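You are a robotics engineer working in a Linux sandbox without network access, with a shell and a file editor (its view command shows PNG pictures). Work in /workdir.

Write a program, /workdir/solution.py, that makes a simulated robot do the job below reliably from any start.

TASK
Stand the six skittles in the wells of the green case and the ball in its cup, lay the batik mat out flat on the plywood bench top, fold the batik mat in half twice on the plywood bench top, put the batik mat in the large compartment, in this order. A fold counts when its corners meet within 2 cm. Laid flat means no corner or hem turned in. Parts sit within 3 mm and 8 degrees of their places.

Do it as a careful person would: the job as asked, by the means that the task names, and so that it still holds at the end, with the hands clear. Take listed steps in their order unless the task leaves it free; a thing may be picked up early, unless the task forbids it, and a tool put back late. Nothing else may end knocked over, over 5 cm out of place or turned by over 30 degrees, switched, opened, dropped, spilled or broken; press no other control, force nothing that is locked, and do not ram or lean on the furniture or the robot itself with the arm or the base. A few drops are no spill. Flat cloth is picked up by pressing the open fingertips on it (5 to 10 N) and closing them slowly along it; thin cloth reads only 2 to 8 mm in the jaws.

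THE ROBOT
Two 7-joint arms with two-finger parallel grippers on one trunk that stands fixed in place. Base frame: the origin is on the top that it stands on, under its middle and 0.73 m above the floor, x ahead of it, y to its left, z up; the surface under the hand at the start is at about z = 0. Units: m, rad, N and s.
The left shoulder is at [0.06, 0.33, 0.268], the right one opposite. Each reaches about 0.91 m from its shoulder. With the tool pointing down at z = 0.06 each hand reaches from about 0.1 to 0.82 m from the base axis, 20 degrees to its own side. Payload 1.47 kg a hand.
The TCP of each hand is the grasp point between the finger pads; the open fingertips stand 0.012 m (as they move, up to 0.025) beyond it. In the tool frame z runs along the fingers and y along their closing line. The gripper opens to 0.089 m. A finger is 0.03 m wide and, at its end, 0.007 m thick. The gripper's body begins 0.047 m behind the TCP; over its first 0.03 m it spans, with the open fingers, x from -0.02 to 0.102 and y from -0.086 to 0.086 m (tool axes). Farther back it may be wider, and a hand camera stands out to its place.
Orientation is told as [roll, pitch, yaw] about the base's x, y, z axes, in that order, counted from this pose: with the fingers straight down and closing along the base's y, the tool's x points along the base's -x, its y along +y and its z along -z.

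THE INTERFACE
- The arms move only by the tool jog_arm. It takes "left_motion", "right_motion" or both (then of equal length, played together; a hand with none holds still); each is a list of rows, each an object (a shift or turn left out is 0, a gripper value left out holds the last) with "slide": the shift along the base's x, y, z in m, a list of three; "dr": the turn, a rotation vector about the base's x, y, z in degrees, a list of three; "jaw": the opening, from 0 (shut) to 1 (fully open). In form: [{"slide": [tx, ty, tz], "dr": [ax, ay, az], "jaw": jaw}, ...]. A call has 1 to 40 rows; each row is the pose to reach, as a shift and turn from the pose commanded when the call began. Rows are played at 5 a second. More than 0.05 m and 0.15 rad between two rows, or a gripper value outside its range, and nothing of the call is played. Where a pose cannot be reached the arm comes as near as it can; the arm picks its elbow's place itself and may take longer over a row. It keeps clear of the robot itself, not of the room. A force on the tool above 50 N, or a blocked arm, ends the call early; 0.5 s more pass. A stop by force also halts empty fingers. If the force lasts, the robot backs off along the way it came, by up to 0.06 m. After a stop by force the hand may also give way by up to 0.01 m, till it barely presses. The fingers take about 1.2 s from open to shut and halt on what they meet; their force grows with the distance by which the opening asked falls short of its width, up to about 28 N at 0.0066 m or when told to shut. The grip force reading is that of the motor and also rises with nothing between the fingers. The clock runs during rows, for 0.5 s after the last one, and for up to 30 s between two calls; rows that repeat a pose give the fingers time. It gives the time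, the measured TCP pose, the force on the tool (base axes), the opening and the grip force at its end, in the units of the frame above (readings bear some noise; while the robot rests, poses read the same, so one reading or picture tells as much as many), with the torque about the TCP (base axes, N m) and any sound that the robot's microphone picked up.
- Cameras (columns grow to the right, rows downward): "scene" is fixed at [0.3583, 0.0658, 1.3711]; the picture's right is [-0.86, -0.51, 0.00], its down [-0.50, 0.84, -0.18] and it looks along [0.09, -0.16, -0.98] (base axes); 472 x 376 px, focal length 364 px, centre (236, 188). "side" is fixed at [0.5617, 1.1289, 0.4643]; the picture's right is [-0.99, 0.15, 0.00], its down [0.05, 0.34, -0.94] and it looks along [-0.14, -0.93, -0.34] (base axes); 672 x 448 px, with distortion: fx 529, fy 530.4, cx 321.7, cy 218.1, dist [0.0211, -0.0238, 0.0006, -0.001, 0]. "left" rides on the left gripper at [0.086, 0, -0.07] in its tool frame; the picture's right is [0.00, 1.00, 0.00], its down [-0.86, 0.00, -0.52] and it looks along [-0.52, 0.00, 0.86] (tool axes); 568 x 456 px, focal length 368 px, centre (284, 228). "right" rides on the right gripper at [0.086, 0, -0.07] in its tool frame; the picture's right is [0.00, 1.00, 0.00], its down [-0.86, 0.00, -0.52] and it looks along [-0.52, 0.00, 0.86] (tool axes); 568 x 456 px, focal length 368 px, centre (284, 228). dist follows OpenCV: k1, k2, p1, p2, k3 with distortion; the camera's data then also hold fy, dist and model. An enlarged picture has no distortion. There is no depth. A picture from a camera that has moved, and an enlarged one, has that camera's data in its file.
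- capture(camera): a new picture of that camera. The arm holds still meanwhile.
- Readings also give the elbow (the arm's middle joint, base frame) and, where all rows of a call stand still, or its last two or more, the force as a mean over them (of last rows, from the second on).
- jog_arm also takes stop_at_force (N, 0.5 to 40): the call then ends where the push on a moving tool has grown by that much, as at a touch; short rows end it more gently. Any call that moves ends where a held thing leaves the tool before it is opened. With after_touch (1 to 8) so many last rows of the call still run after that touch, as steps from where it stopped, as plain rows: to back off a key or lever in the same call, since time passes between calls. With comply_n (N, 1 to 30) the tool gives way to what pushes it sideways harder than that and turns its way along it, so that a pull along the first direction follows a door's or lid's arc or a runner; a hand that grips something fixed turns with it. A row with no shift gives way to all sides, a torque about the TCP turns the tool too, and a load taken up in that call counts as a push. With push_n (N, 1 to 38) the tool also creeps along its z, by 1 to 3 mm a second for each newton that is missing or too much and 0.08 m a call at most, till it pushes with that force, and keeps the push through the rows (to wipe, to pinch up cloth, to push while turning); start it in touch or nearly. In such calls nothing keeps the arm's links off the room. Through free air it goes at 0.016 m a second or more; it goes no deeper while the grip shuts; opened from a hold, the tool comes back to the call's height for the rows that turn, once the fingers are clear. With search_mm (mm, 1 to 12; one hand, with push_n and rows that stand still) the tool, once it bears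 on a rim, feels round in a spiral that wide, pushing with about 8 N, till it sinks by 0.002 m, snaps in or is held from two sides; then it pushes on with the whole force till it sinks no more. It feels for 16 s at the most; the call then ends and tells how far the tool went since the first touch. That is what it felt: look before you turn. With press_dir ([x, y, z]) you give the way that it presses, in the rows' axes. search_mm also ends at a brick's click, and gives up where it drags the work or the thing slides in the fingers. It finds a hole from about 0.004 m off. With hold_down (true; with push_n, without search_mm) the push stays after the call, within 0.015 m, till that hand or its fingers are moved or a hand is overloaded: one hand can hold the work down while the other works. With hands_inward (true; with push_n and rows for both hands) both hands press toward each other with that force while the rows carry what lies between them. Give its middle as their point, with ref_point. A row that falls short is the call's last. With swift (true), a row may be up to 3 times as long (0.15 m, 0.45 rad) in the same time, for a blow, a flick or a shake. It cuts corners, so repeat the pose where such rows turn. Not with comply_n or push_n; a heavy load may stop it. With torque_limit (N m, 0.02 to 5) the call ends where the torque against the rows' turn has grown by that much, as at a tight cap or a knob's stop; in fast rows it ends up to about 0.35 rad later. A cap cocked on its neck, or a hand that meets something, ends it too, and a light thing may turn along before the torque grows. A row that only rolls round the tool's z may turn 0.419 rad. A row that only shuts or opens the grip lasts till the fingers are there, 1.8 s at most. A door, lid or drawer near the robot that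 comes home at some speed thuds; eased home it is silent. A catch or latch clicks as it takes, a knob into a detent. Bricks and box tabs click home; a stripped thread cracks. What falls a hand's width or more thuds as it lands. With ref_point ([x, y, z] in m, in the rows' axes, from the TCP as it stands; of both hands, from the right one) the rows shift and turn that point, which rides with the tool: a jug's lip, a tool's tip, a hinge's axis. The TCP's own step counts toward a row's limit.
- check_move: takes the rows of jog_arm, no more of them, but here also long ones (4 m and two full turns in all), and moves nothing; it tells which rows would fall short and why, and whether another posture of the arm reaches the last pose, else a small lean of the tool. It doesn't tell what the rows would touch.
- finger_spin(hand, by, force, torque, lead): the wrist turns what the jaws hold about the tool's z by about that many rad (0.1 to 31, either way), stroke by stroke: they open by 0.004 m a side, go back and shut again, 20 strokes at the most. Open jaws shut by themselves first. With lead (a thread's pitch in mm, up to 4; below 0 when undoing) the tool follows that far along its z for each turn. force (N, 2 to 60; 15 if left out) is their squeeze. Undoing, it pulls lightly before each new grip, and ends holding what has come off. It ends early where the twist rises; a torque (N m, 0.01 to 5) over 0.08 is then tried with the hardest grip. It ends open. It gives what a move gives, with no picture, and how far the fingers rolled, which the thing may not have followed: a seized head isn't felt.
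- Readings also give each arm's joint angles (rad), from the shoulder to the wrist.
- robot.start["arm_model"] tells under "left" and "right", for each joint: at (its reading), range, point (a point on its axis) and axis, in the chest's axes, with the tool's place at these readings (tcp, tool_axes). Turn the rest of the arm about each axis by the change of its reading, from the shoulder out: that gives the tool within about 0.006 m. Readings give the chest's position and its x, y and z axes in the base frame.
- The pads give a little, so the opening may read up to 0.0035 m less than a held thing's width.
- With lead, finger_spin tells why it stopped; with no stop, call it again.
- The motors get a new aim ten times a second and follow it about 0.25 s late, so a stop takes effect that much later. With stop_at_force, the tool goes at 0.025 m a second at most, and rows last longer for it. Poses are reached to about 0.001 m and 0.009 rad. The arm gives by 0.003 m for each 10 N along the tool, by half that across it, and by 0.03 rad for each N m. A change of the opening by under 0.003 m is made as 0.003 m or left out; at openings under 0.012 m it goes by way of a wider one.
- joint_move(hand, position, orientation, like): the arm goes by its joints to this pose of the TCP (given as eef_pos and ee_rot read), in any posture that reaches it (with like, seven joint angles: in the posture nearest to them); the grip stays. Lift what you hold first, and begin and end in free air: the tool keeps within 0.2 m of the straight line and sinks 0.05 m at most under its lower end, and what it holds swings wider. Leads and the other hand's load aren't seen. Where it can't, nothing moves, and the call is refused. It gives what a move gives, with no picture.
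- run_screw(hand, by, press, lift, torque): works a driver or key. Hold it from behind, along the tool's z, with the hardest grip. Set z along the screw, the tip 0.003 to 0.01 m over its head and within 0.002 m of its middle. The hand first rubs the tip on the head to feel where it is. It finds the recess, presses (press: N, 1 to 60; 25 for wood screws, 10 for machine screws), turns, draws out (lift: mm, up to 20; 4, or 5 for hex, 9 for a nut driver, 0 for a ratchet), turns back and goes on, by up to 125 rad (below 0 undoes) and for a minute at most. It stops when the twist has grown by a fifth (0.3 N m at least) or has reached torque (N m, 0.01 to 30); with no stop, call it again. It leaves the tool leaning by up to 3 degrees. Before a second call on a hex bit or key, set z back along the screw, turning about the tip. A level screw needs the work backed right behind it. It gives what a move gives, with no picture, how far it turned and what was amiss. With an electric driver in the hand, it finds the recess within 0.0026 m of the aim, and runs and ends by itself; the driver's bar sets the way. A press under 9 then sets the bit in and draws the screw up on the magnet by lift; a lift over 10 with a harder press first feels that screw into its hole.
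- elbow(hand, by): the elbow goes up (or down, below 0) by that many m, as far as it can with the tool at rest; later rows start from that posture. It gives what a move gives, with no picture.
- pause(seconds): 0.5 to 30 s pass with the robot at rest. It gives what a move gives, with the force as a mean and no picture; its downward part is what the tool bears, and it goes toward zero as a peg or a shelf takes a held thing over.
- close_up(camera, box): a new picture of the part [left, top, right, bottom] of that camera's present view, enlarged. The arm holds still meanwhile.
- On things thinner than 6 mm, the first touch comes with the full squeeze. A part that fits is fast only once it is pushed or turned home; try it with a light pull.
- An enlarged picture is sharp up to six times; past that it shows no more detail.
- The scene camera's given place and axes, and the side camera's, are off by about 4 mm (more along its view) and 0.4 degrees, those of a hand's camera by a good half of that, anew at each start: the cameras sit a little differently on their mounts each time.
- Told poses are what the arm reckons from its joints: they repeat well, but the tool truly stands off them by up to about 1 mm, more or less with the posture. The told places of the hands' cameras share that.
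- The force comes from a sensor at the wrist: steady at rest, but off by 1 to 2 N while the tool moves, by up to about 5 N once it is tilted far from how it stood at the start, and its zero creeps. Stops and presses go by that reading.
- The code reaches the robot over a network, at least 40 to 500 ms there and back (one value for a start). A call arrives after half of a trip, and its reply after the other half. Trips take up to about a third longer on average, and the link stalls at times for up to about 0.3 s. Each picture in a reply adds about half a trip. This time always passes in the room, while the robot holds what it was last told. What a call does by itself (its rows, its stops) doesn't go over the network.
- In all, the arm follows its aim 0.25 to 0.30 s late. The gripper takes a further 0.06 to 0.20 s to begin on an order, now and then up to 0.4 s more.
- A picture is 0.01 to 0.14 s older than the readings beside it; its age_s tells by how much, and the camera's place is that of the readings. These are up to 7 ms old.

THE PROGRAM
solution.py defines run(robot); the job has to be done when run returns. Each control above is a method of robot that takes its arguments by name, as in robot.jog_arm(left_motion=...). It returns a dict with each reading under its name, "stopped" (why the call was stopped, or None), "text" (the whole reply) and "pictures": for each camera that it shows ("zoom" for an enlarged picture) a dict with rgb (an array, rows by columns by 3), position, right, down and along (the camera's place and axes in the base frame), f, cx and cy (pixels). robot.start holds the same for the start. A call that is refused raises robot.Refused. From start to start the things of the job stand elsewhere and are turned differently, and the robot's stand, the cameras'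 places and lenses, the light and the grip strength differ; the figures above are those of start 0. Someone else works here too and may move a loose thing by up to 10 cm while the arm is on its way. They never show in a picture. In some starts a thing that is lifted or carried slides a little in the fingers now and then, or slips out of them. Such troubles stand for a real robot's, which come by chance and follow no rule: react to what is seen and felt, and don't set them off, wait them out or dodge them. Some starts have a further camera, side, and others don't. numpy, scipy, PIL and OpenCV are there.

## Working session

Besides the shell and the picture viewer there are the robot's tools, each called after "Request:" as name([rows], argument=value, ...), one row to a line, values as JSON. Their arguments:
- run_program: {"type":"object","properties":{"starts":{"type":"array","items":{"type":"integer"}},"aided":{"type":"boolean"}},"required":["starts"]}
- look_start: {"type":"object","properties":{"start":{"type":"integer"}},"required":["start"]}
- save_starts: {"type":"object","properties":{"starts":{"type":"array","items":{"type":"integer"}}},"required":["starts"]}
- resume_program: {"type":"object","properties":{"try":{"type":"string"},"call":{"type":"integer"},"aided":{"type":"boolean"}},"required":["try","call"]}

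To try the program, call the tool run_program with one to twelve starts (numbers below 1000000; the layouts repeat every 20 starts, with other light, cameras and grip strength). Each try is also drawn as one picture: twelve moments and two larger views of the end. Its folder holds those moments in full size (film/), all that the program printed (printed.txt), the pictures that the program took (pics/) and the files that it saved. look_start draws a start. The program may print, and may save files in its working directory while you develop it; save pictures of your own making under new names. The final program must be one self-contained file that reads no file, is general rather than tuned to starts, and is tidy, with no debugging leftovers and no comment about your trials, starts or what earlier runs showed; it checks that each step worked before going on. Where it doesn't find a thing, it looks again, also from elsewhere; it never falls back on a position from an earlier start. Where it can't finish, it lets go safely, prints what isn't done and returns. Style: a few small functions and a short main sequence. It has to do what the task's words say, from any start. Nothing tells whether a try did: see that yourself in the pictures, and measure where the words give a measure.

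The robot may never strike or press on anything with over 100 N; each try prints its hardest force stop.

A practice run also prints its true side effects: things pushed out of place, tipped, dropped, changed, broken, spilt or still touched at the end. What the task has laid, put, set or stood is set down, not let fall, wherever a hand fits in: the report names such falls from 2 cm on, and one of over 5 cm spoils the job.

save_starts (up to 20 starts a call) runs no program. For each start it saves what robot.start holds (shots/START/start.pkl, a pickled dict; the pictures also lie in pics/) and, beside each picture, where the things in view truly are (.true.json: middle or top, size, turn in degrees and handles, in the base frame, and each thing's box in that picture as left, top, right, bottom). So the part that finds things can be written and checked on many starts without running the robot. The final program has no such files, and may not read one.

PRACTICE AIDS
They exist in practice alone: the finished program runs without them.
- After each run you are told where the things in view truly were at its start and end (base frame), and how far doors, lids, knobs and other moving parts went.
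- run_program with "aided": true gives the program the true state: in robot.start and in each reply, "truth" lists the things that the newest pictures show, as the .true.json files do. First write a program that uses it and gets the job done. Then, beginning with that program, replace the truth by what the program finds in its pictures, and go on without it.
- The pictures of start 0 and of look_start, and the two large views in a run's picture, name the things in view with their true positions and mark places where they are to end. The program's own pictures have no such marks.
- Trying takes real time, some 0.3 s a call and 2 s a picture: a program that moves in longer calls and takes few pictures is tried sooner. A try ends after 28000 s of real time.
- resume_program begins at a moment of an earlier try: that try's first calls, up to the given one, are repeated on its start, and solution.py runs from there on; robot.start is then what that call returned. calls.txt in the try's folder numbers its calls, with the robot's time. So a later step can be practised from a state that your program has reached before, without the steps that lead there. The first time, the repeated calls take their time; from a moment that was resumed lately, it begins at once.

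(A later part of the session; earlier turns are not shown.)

View /workdir/dev/m1.png

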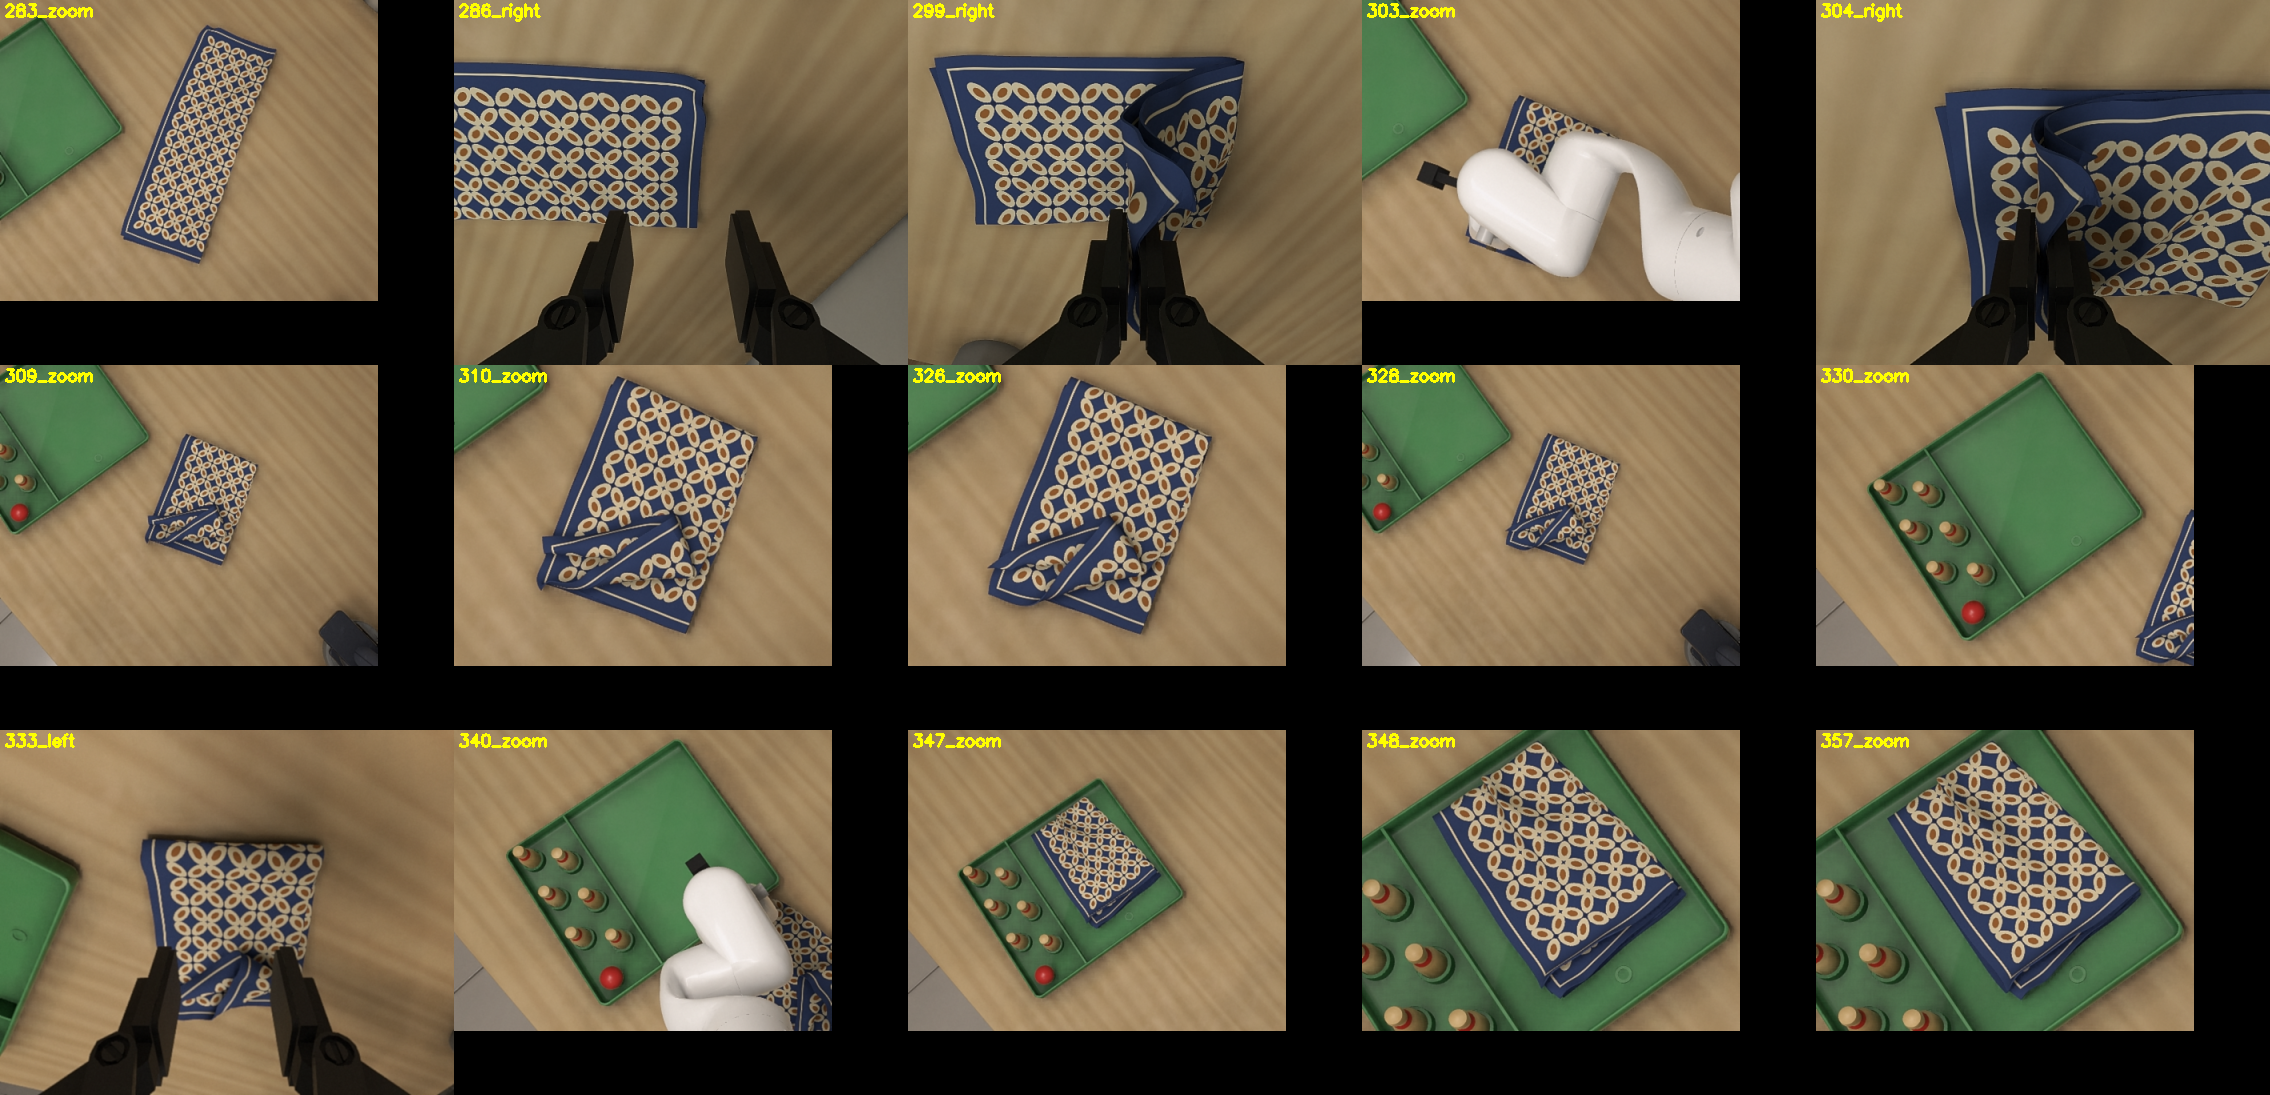

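```bash
cd /workdir/dev/parts; wc -l *; cat a_head.py b_arm.py c_view.py
```

```text
   83 a_head.py
  261 b_arm.py
   87 c_view.py
   61 d_bench.py
  145 e_caseview.py
  234 f_kit.py
  186 m_matview.py
  243 n_cloth.py
  136 o_spread.py
   29 p_fold.py
  102 q_pack.py
   42 r_main.py
   96 z_dev.py
 1705 total
import itertools

import cv2
import numpy as np
from scipy import ndimage, optimize
from scipy.spatial.transform import Rotation

HANDS = ("left", "right")
SIDE = {"left": 1, "right": -1}
OTHER = {"left": "right", "right": "left"}
UP = np.array([0.0, 0.0, 1.0])
RIGHT_ANGLE = np.pi / 2
FINGERS_DOWN = np.diag([-1.0, 1.0, -1.0])
FULL_OPENING = 0.0888
FINGERTIP = 0.0245                    # how far the nearly shut fingers reach beyond the TCP
WALL_Y = -0.465                       # the right arm stays on this side of the wall
POLE = np.array([-0.1, 0.0])          # the pole between the arms, at the height of the elbows
SAFE_Z = 0.19                         # a TCP at this height passes over everything on the bench
PARKING = {"left": (0.38, 0.48, 0.48), "right": (0.5, -0.35, 0.64)}


class Trouble(Exception):
    """A step did not work out."""


# ---------------------------------------------------------------- geometry

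def unit(v):
    return np.asarray(v, float) / max(np.linalg.norm(v), 1e-12)


def heading(angle):
    return np.array([np.cos(angle), np.sin(angle)])


def bearing(v):
    return np.arctan2(v[1], v[0])


def left_of(v):
    return np.array([-v[1], v[0]])


def wrap(angle):
    return (angle + np.pi) % (2 * np.pi) - np.pi


def at(xy, z):
    return np.array([xy[0], xy[1], z])


def gap(a, b):
    return float(np.linalg.norm(np.asarray(a) - b))


def turn(vector):
    return cv2.Rodrigues(np.asarray(vector, float))[0]


def turn_between(a, b):
    return Rotation.from_matrix(b @ a.T).as_rotvec()


def tool(camera_side, lean=0.0, toward=0.0):
    """Tool axes: the camera on the given bearing, the fingers leaning toward a bearing."""
    return turn(at(-lean * left_of(heading(toward)), 0)) @ turn(UP * (camera_side + np.pi)) @ FINGERS_DOWN


def between(a, b, step, twist=0.13):
    """How many rows it takes from pose a to pose b."""
    return max(1, int(np.ceil(max(gap(a[0], b[0]) / step, np.linalg.norm(turn_between(a[1], b[1])) / twist))))


def line(a, b, rows):
    spin = turn_between(a[1], b[1])
    return [(a[0] + (b[0] - a[0]) * t, turn(spin * t) @ a[1]) for t in np.arange(1, rows + 1) / rows]


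def row(a, b, width=None):
    """A row of a call that begins at pose a and reaches pose b."""
    jaw = {} if width is None else {"jaw": float(np.clip(width / FULL_OPENING, 0, 1))}
    return {"slide": (b[0] - a[0]).tolist(), "dr": np.degrees(turn_between(a[1], b[1])).tolist(), **jaw}



# ---------------------------------------------------------------- the arms

class Arm:
    """Kinematics of one arm, to foresee its posture along a move."""

    def __init__(self, start, hand):
        model, chest = start["arm_model"][hand], np.array(start["chest position"])
        self.zero, self.range = np.array(model["at"]), np.array(model["range"])
        self.points, self.axes = model["point"] + chest, np.array([unit(a) for a in model["axis"]])
        self.tcp, self.tool_axes = model["tcp"] + chest, np.array(model["tool_axes"]).T
        self.shoulder = self.points[0]
        self.swivels = (0.65, 0.85, 0.45, 1.05, 0.25) if hand == "right" else (0.0, 0.3, -0.3)

    def outward(self, p):
        return bearing(p[:2] - self.shoulder[:2])

    def twist(self, p, camera_side):
        """How far the wrist is turned from the middle of its range with the camera on this bearing."""
        return wrap(camera_side - self.outward(p) + self.swivels[0])

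    def radius(self, p):
        return np.linalg.norm(np.asarray(p)[..., :2] - self.shoulder[:2], axis=-1)

    def leaning(self, place, axes):
        """A pose with the tool leaning outward as far as the arm needs to reach it."""
        for lean in np.radians(np.arange(0, 61, 3)):
            leant = turn(at(-lean * left_of(heading(self.outward(place))), 0)) @ axes
            if gap(place - 0.25 * leant[:, 2], self.shoulder) < 0.705:
                break
        return place, leant

    def forward(self, q):
        rot, shift, points, axes = np.eye(3), np.zeros(3), np.zeros((7, 3)), np.zeros((7, 3))
        for i in range(7):
            points[i], axes[i] = rot @ self.points[i] + shift, rot @ self.axes[i]
            step = turn(axes[i] * (q[i] - self.zero[i]))
            rot, shift = step @ rot, step @ (shift - points[i]) + points[i]
        return rot @ self.tcp + shift, rot @ self.tool_axes, points, axes

    def solve(self, q, pose, swivel=None):
        """The joint angles nearest to q for a pose, with the elbow swung left by swivel; or None."""
        q = np.array(q, float)
        for _ in range(40):
            p, rot, points, axes = self.forward(q)
            error = np.r_[pose[0] - p, turn_between(rot, pose[1])]
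            jacobian = np.vstack([np.cross(axes, p - points).T, axes.T])
            if swivel is not None:
                reach, upper = unit(points[4] - points[0]), points[3] - points[0]
                side = unit(np.cross(UP, reach))
                error = np.r_[error, np.linalg.norm(np.cross(reach, upper)) * np.sin(swivel) - side @ upper]
                jacobian = np.vstack([jacobian, np.r_[np.cross(axes[:3], points[3] - points[:3]) @ side, np.zeros(4)]])
            if np.abs(error[:6]).max() < 3e-4 and np.abs(error).max() < 3e-3:
                return q
            change = jacobian.T @ np.linalg.solve(jacobian @ jacobian.T + 1e-4 * np.eye(len(error)), error)
            q += change * min(1.0, 0.4 / np.abs(change).max())
        return None

    def swivel(self, q):
        """How far the elbow is swung to the left of its highest place."""
        points = self.forward(q)[2]
        reach, upper = unit(points[4] - points[0]), points[3] - points[0]
        side = unit(np.cross(UP, reach))
        return np.arctan2(side @ upper, np.cross(reach, side) @ upper)

    def strayed(self, q):
        """Whether the right elbow has drifted toward the wall or the pole."""
        swivel = self.swivel(q)
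        return self.swivels[0] and (swivel < 0.35 or swivel > 0.7 and gap(self.forward(q)[2][3, :2], POLE) < 0.17)

    def tucked(self, q):
        """The posture with a strayed elbow swung back, else q itself."""
        if self.strayed(q):
            better = self.solve(q, self.forward(q)[:2], 0.7 if self.swivel(q) < 0.5 else 0.45)
            if self.sound(better):
                return better
        return q

    def clearance(self, q):
        """How far the arm's links stay from the wall, the pole and the things on the bench."""
        _, _, points, axes = self.forward(q)
        knuckle = points[4] + axes[4] * ((points[3] - points[4]) @ axes[4])
        widest = min(min(points[3, 1], knuckle[1]) - 0.07 * axes[3, 1], points[4, 1] - 0.05 * axes[5, 1]) - 0.055
        return min(widest - WALL_Y, points[3, 2] - 0.2, gap(points[3, :2], POLE) - 0.14)

    def sound(self, q, margin=0.0):
        if q is None or q[3] < 0.6 or min((q - self.range[:, 0]).min(), (self.range[:, 1] - q).min()) < 0.08:
            return False
        return self.clearance(q) > margin

    def follow(self, q, poses, margin=0.0):
        """The posture after the arm has followed these poses from q, or None if it can't."""
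        for pose in poses:
            q = self.solve(self.tucked(q), pose)
            if not self.sound(q, margin):
                return None
        return q

    def rows_till_tuck(self, q, poses):
        """How many of these poses the arm can follow before its elbow needs seeing to."""
        for rows, pose in enumerate(poses, 1):
            q = self.solve(q, pose)
            if q is None or self.strayed(q):
                return rows
        return len(poses)

    def postures(self, pose, now):
        """Sound elbow-up postures for a pose, the preferred ones first."""
        wrist = pose[0] - 0.25 * pose[1][:, 2]
        if gap(wrist, self.shoulder) > 0.73:
            return
        seed = np.array([np.sign(self.axes[0, 2]) * self.outward(wrist), 0.1, 0, 1.8, 0, 1.25, 0])
        _, rot, _, axes = self.forward(seed)
        seed[6] = np.arctan2(np.cross(rot[:, 0], pose[1][:, 0]) @ axes[6], rot[:, 0] @ pose[1][:, 0])
        for swivel in self.swivels:
            q = self.solve(seed, pose, swivel)
            if q is not None:
                twins = [np.r_[wrap(t[:3]), t[3:6], wrap(t[6])] for t in (q, np.r_[q[0] + np.pi, -q[1], q[2] + np.pi, q[3:]])]
                yield from sorted(filter(self.sound, twins), key=lambda t: gap(t, now))

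    def posture(self, pose, now, then=()):
        """A posture for a pose that is safely reached from `now` and lets the poses in `then` follow, or None."""
        least = min(self.clearance(now), 0) - 0.002
        safe = [q for q in self.postures(pose, now)
                if all(self.clearance(now + t * (q - now)) > least for t in np.linspace(0, 1, 12))]
        return next((q for margin in (0.02, 0) for q in safe if self.follow(q, then, margin) is not None), None)


class Rig:
    """The robot: its latest readings, checked moves and pictures."""

    def __init__(self, robot):
        self.robot, self.now = robot, robot.start
        self.arms = {hand: Arm(robot.start, hand) for hand in HANDS}
        self.scene = robot.start["pictures"]["scene"]
        self.errors = {"scene": np.zeros(3), **{hand: sideways_error(robot.start["pictures"][hand]) for hand in HANDS}}

    def pose(self, hand):
        return (np.array(self.now[hand + "_eef_pos"]),
                Rotation.from_euler("xyz", self.now[hand + "_ee_rot"]).as_matrix() @ FINGERS_DOWN)

    def place(self, hand):
        return self.pose(hand)[0]

    def joints(self, hand):
        return np.array(self.now[hand + "_joint angles"])

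    def opening(self, hand):
        return self.now[hand + "_opening"]

    def load(self, hand):
        """The force on the tool and the torque about its fingertips, in the tool's axes."""
        force, torque = np.array([self.now[hand + "_ft_force"], self.now[hand + "_moment"]]) @ self.pose(hand)[1]
        return np.array([force, torque - np.cross(FINGERTIP * UP, force)])

    def order(self, name, **arguments):
        try:
            reply = getattr(self.robot, name)(**arguments)
        except self.robot.Refused as refusal:
            raise Trouble(f"{name} was refused: {refusal}")
        if "left_eef_pos" in reply:
            self.now = reply
        return reply

    def picture(self, camera):
        return remount(self.order("capture", camera=camera)["pictures"][camera], self.errors[camera])

    def close_up(self, place, radius):
        """An enlarged scene picture of a round patch of the bench."""
        size = np.array(self.scene["rgb"].shape[1::-1])
        rim = project(self.scene, [at(place + radius * heading(a), 0) for a in np.arange(0, 6.28, 0.5)])
        half = size / 2 * min(1.0, (np.ptp(rim, axis=0) / size).max())
        middle = np.clip((rim.min(0) + rim.max(0)) / 2, half, size - half)
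        box = np.r_[middle - half, middle + half].round().astype(int).tolist()
        return remount(self.order("close_up", camera="scene", box=box)["pictures"]["zoom"], self.errors["scene"])

    def jaws(self, widths, rows=1, rest=0, poses=None, **options):
        """Take the fingers to {hand: opening} in even steps, then rest. The hands follow {hand: pose for an opening}."""
        motions = {}
        for hand, width in widths.items():
            steps = np.r_[np.linspace(self.opening(hand), width, rows + 1), [width] * rest]
            path = [poses[hand](step) if poses else self.pose(hand) for step in steps]
            motions[hand + "_motion"] = [row(path[0], pose, step) for pose, step in zip(path[1:], steps[1:])]
        return not self.order("jog_arm", **motions, **options)["stopped"]

    def tuck(self, hand):
        """Swing a strayed elbow back, with the tool at rest."""
        arm, q = self.arms[hand], self.joints(hand)
        rise = arm.forward(arm.tucked(q))[2][3, 2] - arm.forward(q)[2][3, 2]
        if abs(rise) > 0.01 and arm.swivel(q) > 0.08:
            self.order("elbow", hand=hand, by=float(rise))

    def swing(self, hand, pose, then=()):
        """Go by the joints through free air, into a posture that suits the poses that come next."""
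        q = self.arms[hand].posture(pose, self.joints(hand), then)
        if q is None:
            raise Trouble(f"the {hand} hand can't reach {np.round(pose[0], 2)}")
        angles = Rotation.from_matrix(pose[1] @ FINGERS_DOWN).as_euler("xyz")
        self.order("joint_move", hand=hand, position=pose[0].tolist(), orientation=angles.tolist(), like=q.tolist())
        if gap(self.place(hand), pose[0]) > 0.01:
            raise Trouble(f"the {hand} hand was held up on its way")

    def paths(self, waypoints, step):
        """One pose a row for each hand, along straight lines through waypoints {hand: (place, axes)}."""
        here = {hand: self.pose(hand) for hand in HANDS if any(hand in w for w in waypoints)}
        paths = {hand: [] for hand in here}
        for waypoint in waypoints:
            goal = {hand: tuple(old if new is None else np.array(new, float)
                                for old, new in zip(here[hand], waypoint.get(hand, (None, None)))) for hand in here}
            rows = max(between(here[hand], goal[hand], step) for hand in here)
            for hand in here:
                paths[hand] += line(here[hand], goal[hand], rows)
            here = goal
        return paths

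    def move(self, *waypoints, step=0.04, width=None, **options):
        """Move along straight lines; tells whether the hands got there unstopped."""
        paths = self.paths(waypoints, step)
        for hand, path in paths.items():
            low = self.place(hand)[2] < 0.09
            if self.arms[hand].follow(self.joints(hand), path, -0.01 * low) is None:
                if low:
                    raise Trouble(f"the {hand} arm can't follow its path")
                self.swing(hand, self.pose(hand), path)
        while any(paths.values()):
            for hand in paths:
                self.tuck(hand)
            rows = min(self.arms[hand].rows_till_tuck(self.joints(hand), path[:40]) for hand, path in paths.items())
            motions = {hand + "_motion": [row(self.pose(hand), pose, width) for pose in path[:rows]]
                       for hand, path in paths.items()}
            reply = self.order("jog_arm", **motions, **options)
            if reply["stopped"] or any(gap(self.place(hand), path[rows - 1][0]) > 0.008 for hand, path in paths.items()):
                return False
            paths = {hand: path[rows:] for hand, path in paths.items()}
        return True

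    def go(self, *waypoints, **options):
        """A move that must not be stopped."""
        if not self.move(*waypoints, **options):
            raise Trouble(f"a move ended early ({self.now.get('stopped') or 'it fell short'})")

    def rise(self, hands, z):
        low = {hand: self.arms[hand].leaning(at(self.place(hand), z), self.pose(hand)[1])
               for hand in hands if self.place(hand)[2] < z - 0.01}
        if low:
            self.go(low)

    def travel(self, goals, then=None, width=None):
        """Take empty hands over everything on the bench to {hand: (place, axes)}, ready for the poses in `then`."""
        self.rise(goals, SAFE_Z)
        for hand, (place, axes) in goals.items():
            over = self.arms[hand].leaning(at(place, SAFE_Z), axes) if place[2] < SAFE_Z else (place, axes)
            self.swing(hand, over, [(place, axes), *(then or {}).get(hand, [])])
        if width is not None or any(place[2] < SAFE_Z for place, _ in goals.values()):
            self.go(goals, width=width)

    def park(self, *hands):
        """Hold the hands high and to the sides, out of the scene camera's way."""
        goals = {hand: (np.array(PARKING[hand]), tool(0.0, 1.1)) for hand in hands}
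        self.travel({hand: goal for hand, goal in goals.items() if gap(self.place(hand), goal[0]) > 0.02})

# ---------------------------------------------------------------- pictures

def project(picture, points):
    d = np.asarray(points) - picture["position"]
    depth = np.maximum(d @ picture["along"], 1e-3)
    return np.stack([picture["cx"] - 0.5 + picture["f"] * (d @ picture["right"]) / depth,
                     picture["cy"] - 0.5 + picture["f"] * (d @ picture["down"]) / depth], -1)


def sight(picture, pixels):
    """The rays through pixels, not of unit length."""
    pixels = np.asarray(pixels, float) + 0.5 - (picture["cx"], picture["cy"])
    return picture["along"] + (pixels[..., :1] * picture["right"] + pixels[..., 1:] * picture["down"]) / picture["f"]


def on_level(picture, pixels, z):
    rays = sight(picture, pixels)
    return picture["position"][:2] + rays[..., :2] * (z - picture["position"][2]) / np.minimum(rays[..., 2:], -1e-3)


def remount(picture, error):
    """A picture with its camera shifted along its own axes."""
    return dict(picture, position=picture["position"] + error @ [picture["right"], picture["down"], picture["along"]])


def sideways_error(picture):
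    """How far a hand's camera sits to the side of its told place, from the mirror line of the fingers."""
    light = picture["rgb"].max(-1).astype(np.float32)
    dark = np.clip(2 - light[int(0.68 * len(light)):] / (0.3 * np.median(light)), 0, 1)
    edges = np.gradient(cv2.GaussianBlur(dark, (0, 0), 1), axis=1)
    shift = min(range(-50, 51), key=lambda s: (edges * np.roll(edges[:, ::-1], s, 1)).sum())
    return np.array([-0.125 * shift / 2 / picture["f"], 0, 0])


def climb(score, start, steps):
    """The nearby parameters with the highest score."""
    simplex = np.vstack([np.zeros(len(start)), np.eye(len(start))])
    best = optimize.minimize(lambda x: -score(start + x * steps), simplex[0], method="Nelder-Mead",
                             options={"initial_simplex": simplex, "xatol": 0.03, "adaptive": len(start) > 4})
    return start + best.x * steps


def sample(image, pixels):
    pixels = np.asarray(pixels)
    return ndimage.map_coordinates(image, [pixels[..., 1], pixels[..., 0]], order=1, cval=np.nan)


def disc(radius):
    return cv2.getStructuringElement(cv2.MORPH_ELLIPSE, (2 * int(radius) + 1,) * 2)


def tints(picture):
    """Blue over red and blue over green as logarithms, both zero on the plywood; and the brightness."""
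    smooth = cv2.GaussianBlur(picture["rgb"].astype(np.float32), (0, 0), 0.7)
    log = np.log(smooth + 6)
    u, v, light = log[..., 2] - log[..., 0], log[..., 2] - log[..., 1], smooth.max(-1)
    rows, columns = np.indices(u.shape)
    x, y = np.moveaxis(on_level(picture, np.stack([columns, rows], -1), 0.0), -1, 0)
    warm = (x > 0.1) & (x < 1.0) & (abs(y) < 0.35) & (u < -0.2) & (u > -1.1) & (v < -0.1) & (v > u) & (light > 45)
    if warm.sum() < 500:
        return u + 0.55, v + 0.36, light
    counts, edges = np.histogram(u[warm], 36, (-1.1, -0.2))
    wood = warm & (abs(u - edges[counts.argmax()] - 0.0125) < 0.05)
    return u - np.median(u[wood]), v - np.median(v[wood]), light


class Plan:
    """A picture redrawn as a map of a level plane: columns run along x, rows along y."""

    def __init__(self, picture, middle, half, z=0.002, cell=0.001):
        self.cell, self.origin = cell, np.asarray(middle[:2]) - half
        steps = np.arange(int(2 * half / cell)) * cell
        x, y = np.meshgrid(self.origin[0] + steps, self.origin[1] + steps)
        self.pixels = project(picture, np.stack([x, y, np.full_like(x, z)], -1)).astype(np.float32)
        self.u, self.v, self.light = (self.redraw(image) for image in tints(picture))
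        self.seen = self.light > 0

    def redraw(self, image):
        return cv2.remap(image.astype(np.float32), self.pixels, None, cv2.INTER_LINEAR)

    def places(self, cells):
        return self.origin + np.asarray(cells) * self.cell

    def read(self, image, places):
        return sample(image.astype(np.float32, copy=False), (np.asarray(places) - self.origin) / self.cell)
```

```bash
cd /workdir/dev/parts; cat m_matview.py n_cloth.py
```

```text
# ---------------------------------------------------------------- seeing the mat

LONG, SHORT = 0.41, 0.29              # the mat's sides


class Spot:
    """A point on the mat's outline and the direction into the cloth from it."""

    def __init__(self, tip, inward, score=0.0, alone=False):
        self.tip, self.inward, self.score, self.alone = tip, unit(inward), score, alone
        self.clean = score > 0.8 and alone


class End(Spot):
    """The middle of an end of the flat or folded mat."""

    def __init__(self, tip, inward, half_width):
        super().__init__(tip, inward)
        self.half_width = half_width


class MatView(Plan):
    """The mat in one picture: its outline and the corners that lie on the bare bench."""

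    def __init__(self, picture, middle, half=0.35):
        super().__init__(picture, middle, half)
        self.outline, self.corners = None, []
        indigo = (self.u > 0.5) & (self.v > 0.42) & (self.v > 0.5 * self.u) & (self.light > 12)
        indigo = cv2.morphologyEx(indigo.astype(np.uint8), cv2.MORPH_OPEN, disc(1))
        if indigo.sum() < 200:
            return
        self.blue = np.clip(self.u / np.percentile(self.u[indigo > 0], 70), 0, 1.1)
        green = (self.u > 0.2) & (self.v < 0.3 * self.u)
        printed = (cv2.dilate(indigo, disc(16)) > 0) & (abs(self.u) > 0.12) & ~green & (self.light > 35)
        printed = cv2.erode(cv2.morphologyEx(printed.astype(np.uint8) | indigo, cv2.MORPH_CLOSE, disc(3)), disc(3))
        cloth = (printed > 0) | (self.blue > 0.5) & (cv2.dilate(indigo, disc(2)) > 0)
        cloth = cv2.morphologyEx(cloth.astype(np.uint8), cv2.MORPH_CLOSE, disc(5))
        outlines = cv2.findContours(cloth, cv2.RETR_EXTERNAL, cv2.CHAIN_APPROX_NONE)[0]
        outlines = [o for o in outlines if cv2.contourArea(o) > 1500 and self.patterned(o)]
        if outlines:
            best = max(outlines, key=cv2.contourArea)
            self.mask = cv2.drawContours(np.zeros_like(indigo), [best], -1, 1, -1)
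            self.outline = self.places(best[::-1, 0])
            self.area = self.mask.sum() * self.cell ** 2
            self.middle = self.places(ndimage.center_of_mass(self.mask)[::-1])
            self.whole = not (self.mask & ~ndimage.binary_erosion(self.seen, iterations=4)).any()
            self.corners = self.find_corners()

    def patterned(self, outline):
        inside = cv2.drawContours(np.zeros(self.u.shape, np.uint8), [outline], -1, 1, -1) > 0
        return (self.u[inside] < 0).mean() > 0.02

    def hemmed(self, stations, inward):
        """How clearly (0 to 1) the hem's cream line shows just inside each of these points of the outline."""
        depths = np.arange(-0.005, 0.0155, 0.001)
        profile = np.nan_to_num(self.read(self.blue, stations[:, None] + depths[:, None] * np.atleast_2d(inward)[:, None]))
        dip = np.max([np.minimum(profile[:, k - 3], profile[:, k + 3]) - profile[:, k] for k in range(9, 18)], 0)
        return np.clip(dip / 0.2, 0, 1) * (profile[:, 7:9].max(1) > 0.65)

    def alone(self, tip, a, b):
        """Whether the bench is bare beside both hems of a corner, where the fingers come down."""
        steps, offs = np.arange(0, 0.046, 0.005)[:, None, None], np.array([0.007, 0.013, 0.019])[:, None]
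        beside = np.r_[tip + steps * a - offs * left_of(a), tip + steps * b + offs * left_of(b)]
        return np.nan_to_num(self.read(self.mask, beside)).mean() < 0.06

    def find_corners(self):
        """The corners of the outline, those that best show themselves as the mat's own first."""
        ring, n = self.outline, len(self.outline)
        back, ahead = np.roll(ring, 22, 0) - ring, np.roll(ring, -22, 0) - ring
        inner = np.arctan2(ahead[:, 0] * back[:, 1] - ahead[:, 1] * back[:, 0], (ahead * back).sum(1)) % (2 * np.pi)
        found = []
        for i in np.flatnonzero((inner < 2.3) & (inner == ndimage.minimum_filter1d(inner, 35, mode="wrap"))):
            fits = [self.fit_corner([ring[(i + way * np.arange(skip, skip + 20)) % n] for way in (1, -1)], ring[i])
                    for skip in (4, 13)]
            best = max(filter(None, fits), key=lambda corner: corner.score, default=None)
            if best and not any(gap(best.tip, corner.tip) < 0.015 for corner in found):
                found.append(best)
        return sorted(found, key=lambda corner: -corner.score - corner.alone)

    def fit_corner(self, sides, apex):
        """The corner between two pieces of the outline that lead away from its apex, or None."""
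        ways = [np.linalg.svd(side - side.mean(0))[2][0] for side in sides]
        a, b = (way * np.sign(way @ (side[-1] - side[0])) for way, side in zip(ways, sides))
        if not 0.6 < (bearing(b) - bearing(a)) % (2 * np.pi) < 2.1:
            return None
        tip = sides[0].mean(0) + a * np.linalg.solve(np.c_[a, -b], sides[1].mean(0) - sides[0].mean(0))[0]
        score = min(self.hemmed(sides[0][2:], left_of(a)).mean(), self.hemmed(sides[1][2:], -left_of(b)).mean())
        if gap(tip, apex) < 0.02:
            return Spot(tip + max((apex - tip) @ unit(a + b), 0) * unit(a + b), a + b, score, self.alone(tip, a, b))

    def spot(self, tip):
        """The corner at a point of the outline, or else that point with the way into the cloth."""
        for corner in self.corners:
            if gap(corner.tip, tip) < 0.012:
                return corner
        cells = self.places(np.argwhere(self.mask)[:, ::-1])
        return Spot(tip, cells[np.linalg.norm(cells - tip, axis=1) < 0.04].mean(0) - tip)

    def match(self, spot):
        """A spot that was seen in another picture, as it lies in this one; None if it isn't there."""
        if self.outline is None:
            return None
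        near = self.outline[np.linalg.norm(self.outline - spot.tip, axis=1) < 0.03]
        same = [c for c in self.corners if gap(c.tip, spot.tip) < 0.03 and c.inward @ spot.inward > 0.8
                and c.score > spot.score - 0.6]
        if same:
            return min(same, key=lambda c: gap(c.tip, spot.tip))
        return self.spot(near[np.argmin(near @ spot.inward)]) if len(near) else None

    def match_side(self, spot):
        """A spot on a straight side of the mat that was seen in another picture, as it lies in this one."""
        if self.outline is None:
            return None
        depth, along = ((self.outline - spot.tip) @ np.c_[spot.inward, left_of(spot.inward)]).T
        near = (abs(depth) < 0.03) & (abs(along) < 0.035)
        if near.sum() < 30:
            return None
        slope, shift = np.polyfit(along[near], depth[near], 1)
        return Spot(spot.tip + shift * spot.inward, spot.inward - slope * left_of(spot.inward))

    def match_end(self, spot):
        """The middle of an end of the mat that was seen in another picture, as it lies in this one."""
        end = self.match_side(spot)
        if end is None:
            return None
        depth, along = ((self.outline - end.tip) @ np.c_[spot.inward, left_of(spot.inward)]).T
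        sides = [along[(abs(depth - 0.05) < 0.02) & (abs(along - way * spot.half_width) < 0.025)] for way in (1, -1)]
        if min(map(len, sides)) < 15:
            return None
        return End(end.tip + np.mean([np.median(side) for side in sides]) * left_of(spot.inward), spot.inward, spot.half_width)

    def rectangle(self):
        """The rectangle that most of the outline follows: a frame with its long sides running left, and its half sides."""
        middle, sides, angle = cv2.minAreaRect(np.float32(self.outline * 1000))
        rough = Frame(np.array(middle) / 1000, heading(np.radians(angle + 90 * (sides[0] > sides[1]))))
        def fit(x):
            offsets = (abs(rough.moved(x[:3]).local(self.outline[::3])) - x[3:]).max(1)
            return np.exp(-(offsets / 0.004) ** 2).sum() - np.maximum(abs(offsets), 0.004).sum() * 10
        x = climb(fit, np.r_[0, 0, 0, np.sort(sides) / 2000 - 0.002], np.array([0.003, 0.003, 0.015, 0.003, 0.003]))
        return rough.moved(x[:3]), x[3:]

    def flaws(self):
        """How far the outline stays from each corner of its rectangle, and from its sides at most."""
        frame, half = self.rectangle()
        outline = frame.local(self.outline)
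        corners = [np.linalg.norm(outline - half * (i, j), axis=1).min() for i in (-1, 1) for j in (-1, 1)]
        return np.reshape(corners, (2, 2)), abs((abs(outline) - half).max(1)).max()

    def bare_stretch(self):
        """The longest stretch of the outline along which no hem shows."""
        ring = ndimage.gaussian_filter1d(self.outline, 3, axis=0, mode="wrap")
        along = np.roll(ring, -5, 0) - np.roll(ring, 5, 0)
        bare = self.hemmed(ring, left_of(along.T).T / np.linalg.norm(along, axis=1, keepdims=True)) < 0.5
        bare = ndimage.uniform_filter1d(bare.astype(float), 15, mode="wrap") > 0.6
        runs = ndimage.label(np.r_[bare, bare])[0]
        return np.bincount(runs.ravel())[1:].max(initial=0) * self.cell

    def lies_flat(self, slack=1):
        corners, sides = self.flaws()
        return (self.area > 0.96 * LONG * SHORT and max(corners.max(), sides) < 0.012 * slack
                and self.bare_stretch() < 0.04 * slack)

    def lies_folded(self, short, long):
        """Whether the layers lie so evenly that the outline is a rectangle with these sides."""
        corners, sides = self.flaws()
        return abs(2 * self.rectangle()[1] - (short, long)).max() < 0.012 and max(corners.max(), sides) < 0.015


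def busyness(plan):
    """Large where small dark blue and light warm patches alternate, as in the mat's print."""
    shade, blue = (image - cv2.GaussianBlur(image, (0, 0), 2.5) for image in (np.log(plan.light + 10), plan.u))
    busy = np.sqrt(np.maximum(-shade * blue, 0))
    busy[cv2.dilate(((plan.u > 0.25) & (plan.v < 0.35 * plan.u) | ~plan.seen).astype(np.uint8), disc(2)) > 0] = 0
    return ndimage.percentile_filter(cv2.blur(busy, (3, 3)), 25, 21)


def spot_mat(picture):
    """The middle of the mat in a whole scene picture, or None."""
    plan = Plan(picture, (0.5, 0.0), 0.65, z=0.01, cell=0.003)
    busy = busyness(plan)
    busy[:, :int((0.14 - plan.origin[0]) / plan.cell)] = 0
    labels = ndimage.label(busy > max(0.35 * busy.max(), 0.02))[0]
    best = labels.flat[busy.argmax()]
    return plan.places(ndimage.center_of_mass(labels == best)[::-1]) if best else None



# ---------------------------------------------------------------- handling the mat

TOUCH_Z = 0.026                       # height of the TCP when the shut fingertips are on the bench
UNROLL_Z = 0.06                       # a hem that is let go this high unrolls and falls flat


class Pinch:
    """A small loop of cloth at a corner. One finger comes down outside it, the other so deep inside.

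    camera is the side of the closing line that the hand's camera is on, 1 for left and -1 for right.
    facing is the way into the cloth, as ahead and left of the site, when both hands carry the mat."""

    find, thinnest = staticmethod(MatView.match), 0.0014

    def __init__(self, spot, camera, depth=0.034, facing=None, offset=0.0):
        self.spot, self.camera, self.depth, self.facing, self.offset = spot, camera, depth, facing, offset

    def width(self):
        return self.depth + 0.009

    def place(self):
        return self.spot.tip + (self.depth - self.width() / 2) * self.spot.inward + self.offset

    def axes(self, inward):
        return tool(bearing(inward) + self.camera * RIGHT_ANGLE)

    def pose(self, z):
        """The hand's pose with the fingers open."""
        return at(self.place(), z), self.axes(self.spot.inward)

    def closing(self, width):
        """The hand's pose on the bench when the fingers have closed to this width."""
        return self.pose(TOUCH_Z)


class HemPinch(Pinch):
    """A pinch across a straight hem."""

    find = staticmethod(MatView.match_side)


class StackPinch(Pinch):
    """A pinch across an end of the folded mat. The inner finger stays put on the layers, which are so high,
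    and the tool leans so that the outer finger runs on the bench and gathers them all."""

    find, thinnest, height = staticmethod(MatView.match_end), 0.0036, 0.0022

    def closing(self, width):
        width, inward = max(width, 0.008), self.spot.inward
        lean = np.arcsin(self.height / (width + 0.007))
        place = self.spot.tip + (self.depth - width / 2 - FINGERTIP * np.sin(lean)) * inward + self.offset
        return at(place, TOUCH_Z), tool(bearing(inward) + self.camera * RIGHT_ANGLE, lean, bearing(inward))


class RidgePinch(Pinch):
    """A pinch with both fingers on the cloth, which raises a ridge that runs in from the middle of an end."""

    find = staticmethod(MatView.match_end)

    def width(self):
        return 0.04

    def place(self):
        return self.spot.tip + self.depth * self.spot.inward + self.offset

    def axes(self, inward):
        return tool(bearing(self.camera * inward))


class TuftPinch(RidgePinch):
    """A pinch anywhere on the cloth."""

    find = staticmethod(lambda view, spot: spot)


class Cloth:
    """Taking, carrying and letting go of the mat."""

    def __init__(self, rig, kit):
        self.rig, self.kit, self.held = rig, kit, {}
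        self.bench = self.site = self.lanes = None

    def choose_sites(self):
        """Find room to spread the mat, and for each hand a lane to draw it out along."""
        bench = self.bench = Bench(self.rig, self.rig.picture("scene"))
        a, b = SHORT / 2 + 0.015, LONG / 2
        cover = [(i * a, j * b) for i in np.linspace(-1, 1, 5) for j in np.linspace(-1, 1, 11) if 1 in (abs(i), abs(j))]
        grips = {hand: [(i * a, s * (b - 0.015)) for i in (-1, 1)] for hand, s in SIDE.items()}
        self.site, self.lanes = bench.site(cover, grips, [25, *range(0, 65, 5)]), {}
        for hand, s in SIDE.items():
            cover = [(i * w, s * (0.24 - t)) for t, w in ((0, 0.03), (0.15, 0.07), (0.3, 0.1), (0.48, 0.06)) for i in (-1, 1)]
            grips = {hand: [(0, s * 0.24), (0, -s * 0.2)], OTHER[hand]: [(0, -s * 0.17)]}
            self.lanes[hand] = bench.site(cover, grips, [5, *range(-20, 31, 5)])

    def look(self, around=None):
        """The mat in an enlarged scene picture."""
        for elsewhere in (self.site.origin, self.kit.case.origin, None):
            if around is None:
                around = spot_mat(self.rig.picture("scene"))
            for _ in range(0 if around is None else 3):
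                view = MatView(self.rig.close_up(around, 0.27), around)
                show(view)
                if view.outline is None:
                    break
                if view.whole:
                    return view
                around = view.middle
            around = elsewhere
        raise Trouble("the mat is not to be seen")

    def look_from(self, hand, spot, find):
        """A spot of the mat as the hand's own camera finds it."""
        seen = find(MatView(self.rig.picture(hand), spot.tip, 0.19), spot)
        if seen is None:
            raise Trouble("the mat is no longer where it was")
        log("take", hand, spot.tip, "->", seen.tip, round(np.degrees(bearing(seen.inward))), round(seen.score, 2), seen.alone)
        return seen

    def reaches(self, hand, spot):
        return (0.24 < self.rig.arms[hand].radius(spot.tip) < 0.7 and spot.tip[1] > WALL_Y + 0.09
                and self.bench.room_at(spot.tip) > 0.035)

    def twist(self, hand, pinch):
        place, axes = pinch.pose(0)
        return abs(self.rig.arms[hand].twist(place, bearing(axes[:, 0])))

    def easier(self, hand, pinch, bias=0.0):
        """The pinch with the camera on the side that twists the wrist less, by more than the bias."""
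        if self.twist(hand, pinch) > RIGHT_ANGLE + bias:
            pinch.camera *= -1
        return pinch

    def level(self, hand, pinch, idle):
        """Close the pressed fingers half way, leaning the tool so that they share the load all along."""
        rig = self.rig
        for width in pinch.width() * np.array([1, 1, 0.83, 0.66, 0.5]):
            (force, torque), opening = rig.load(hand) - idle, rig.opening(hand)
            inner = pinch.camera * torque[0] / min(force[2], -3) / (opening / 2 + 0.0035)
            log("level", round(inner, 2), round(pinch.height * 1000, 1), opening)
            before = pinch.closing(opening)
            pinch.height += 0.0006 * np.clip(inner, -1, 1)
            rows = [row(before, pinch.closing(step), step) for step in np.interp(range(5), (0, 2), (opening, width))]
            rig.order("jog_arm", **{hand + "_motion": rows}, push_n=7, hold_down=True)

    def squeeze(self, pinches):
        """Press the open fingers on the bench and close them along it; tells which hands caught too little."""
        rig, widths = self.rig, {hand: pinch.width() for hand, pinch in pinches.items()}
        rig.go({hand: pinch.pose(0.058) for hand, pinch in pinches.items()}, step=0.03, width=max(widths.values()))
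        idle = {hand: rig.load(hand) for hand, pinch in pinches.items() if isinstance(pinch, StackPinch)}
        down = {hand: pinch.closing(pinch.width()) for hand, pinch in pinches.items()}
        rig.move({hand: (place + 0.004 * UP, axes) for hand, (place, axes) in down.items()}, stop_at_force=10)
        rig.jaws(widths, rest=4, push_n=7)
        if any(rig.place(hand)[2] > TOUCH_Z + 0.017 for hand in pinches):
            raise Trouble("the fingers came down on something")
        for hand in idle:
            self.level(hand, pinches[hand], idle[hand])
        for _ in range(5):
            if rig.jaws(dict.fromkeys(pinches, 0.0), int(1 + max(map(rig.opening, pinches)) / 0.005), 2,
                        {hand: pinch.closing for hand, pinch in pinches.items()}, push_n=7):
                break
        rig.move({hand: (at(rig.place(hand), 0.047), pinch.axes(pinch.spot.inward)) for hand, pinch in pinches.items()})
        return [hand for hand, pinch in pinches.items() if not self.holds(hand, pinch.thinnest)]

    def holds(self, hand, thinnest=0.0007):
        return thinnest < self.rig.opening(hand) < 0.022

    def take(self, pinches, then=None):
        """Pinch up the mat at {hand: pinch}, with arms that can go on along {hand: poses}, if these are given."""
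        rig = self.rig
        if then is None:
            then = {hand: [self.easier(hand, pinch, 0.9).pose(z) for z in (0.1, 0.02, 0.1, 0.17)] for hand, pinch in pinches.items()}
        rig.travel({hand: pinch.pose(0.17) for hand, pinch in pinches.items()}, then, 0.04)
        for _ in range(5):
            for hand, pinch in pinches.items():
                pinch.spot = self.look_from(hand, pinch.spot, pinch.find)
            self.held.update(pinches)
            pinches = {hand: pinches[hand] for hand in self.squeeze(pinches)}
            if not pinches:
                return
            self.let_go(*pinches, height=0.17)
            for pinch in pinches.values():
                pinch.depth += 0.003
        raise Trouble("the mat could not be pinched")

    def carry(self, *waypoints, **options):
        self.rig.go(*waypoints, **options)
        if not all(map(self.holds, self.held)):
            raise Trouble("the mat slipped out of the fingers")

    def let_go(self, *hands, height=SAFE_Z, width=FULL_OPENING):
        """Open the fingers close over the bench and lift them out."""
        rig = self.rig
        if any(rig.place(hand)[2] > UNROLL_Z + 0.02 for hand in hands):
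            rig.move({hand: (at(rig.place(hand), UNROLL_Z), None) for hand in hands})
        rig.jaws({hand: min(self.held.pop(hand).width(), width) for hand in hands}, rows=3)
        rig.rise(hands, height)

    def comb(self, spots, z=TOUCH_Z + 0.004):
        """Stroke the shut fingertips out toward the corners at {hand: spot}, just over the cloth, and press them down."""
        rig = self.rig
        pinches = {hand: self.easier(hand, Pinch(spot, 1)) for hand, spot in spots.items()}
        def over(depth, z):
            return {hand: (at(spot.tip + depth * spot.inward, z), pinches[hand].axes(spot.inward)) for hand, spot in spots.items()}
        rig.travel(over(0.065, 0.06), {hand: [pose] for hand, pose in over(0.015, 0.02).items()}, 0.0)
        rig.go(over(0.065, z), step=0.015)
        for depth in (0.032, 0.016):
            rig.move(over(depth, z), step=0.006)
            rig.jaws(dict.fromkeys(spots, 0.0), rest=14, push_n=10)
            rig.move(over(depth, z + 0.008))
            rig.move(over(depth, z))
        rig.rise(spots, 0.06)

    def span(self):
        return gap(self.rig.place("left"), self.rig.place("right"))

    def both(self, ahead, span, z):
        """Both hands over the site, so far apart."""
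        site, poses = self.site, {}
        for hand, s in SIDE.items():
            pinch = self.held[hand]
            inward = site(*(pinch.facing or (0, -s))) - site.origin
            poses[hand] = self.rig.arms[hand].leaning(at(site(ahead, s * span / 2), z), pinch.axes(inward))
        return poses

    def stretch(self):
        """Lift the mat between both hands and draw them apart till it is taut; gives their distance."""
        span = min(self.span(), 0.42) - 0.02
        self.rig.rise(HANDS, 0.12)
        self.carry(self.both(0, span, 0.3))
        self.rig.move(self.both(0, 0.48, 0.3), stop_at_force=3)
        log("span", self.span())
        true_mat()
        return self.span()

    def lay(self, span, drop, way, end, low=UNROLL_Z):
        """Draw the mat that hangs so far down between both hands onto the site, moving ahead (1) or back (-1)."""
        def short_of(distance, z):
            return self.both(end - way * distance, span, z)
        self.carry(short_of(drop + 0.04, drop + 0.05))
        self.carry(short_of(drop + 0.04, drop + 0.033), short_of(drop - 0.025, drop + 0.005),
                   short_of(0.015, low + 0.01), short_of(0, low), step=0.025)
```

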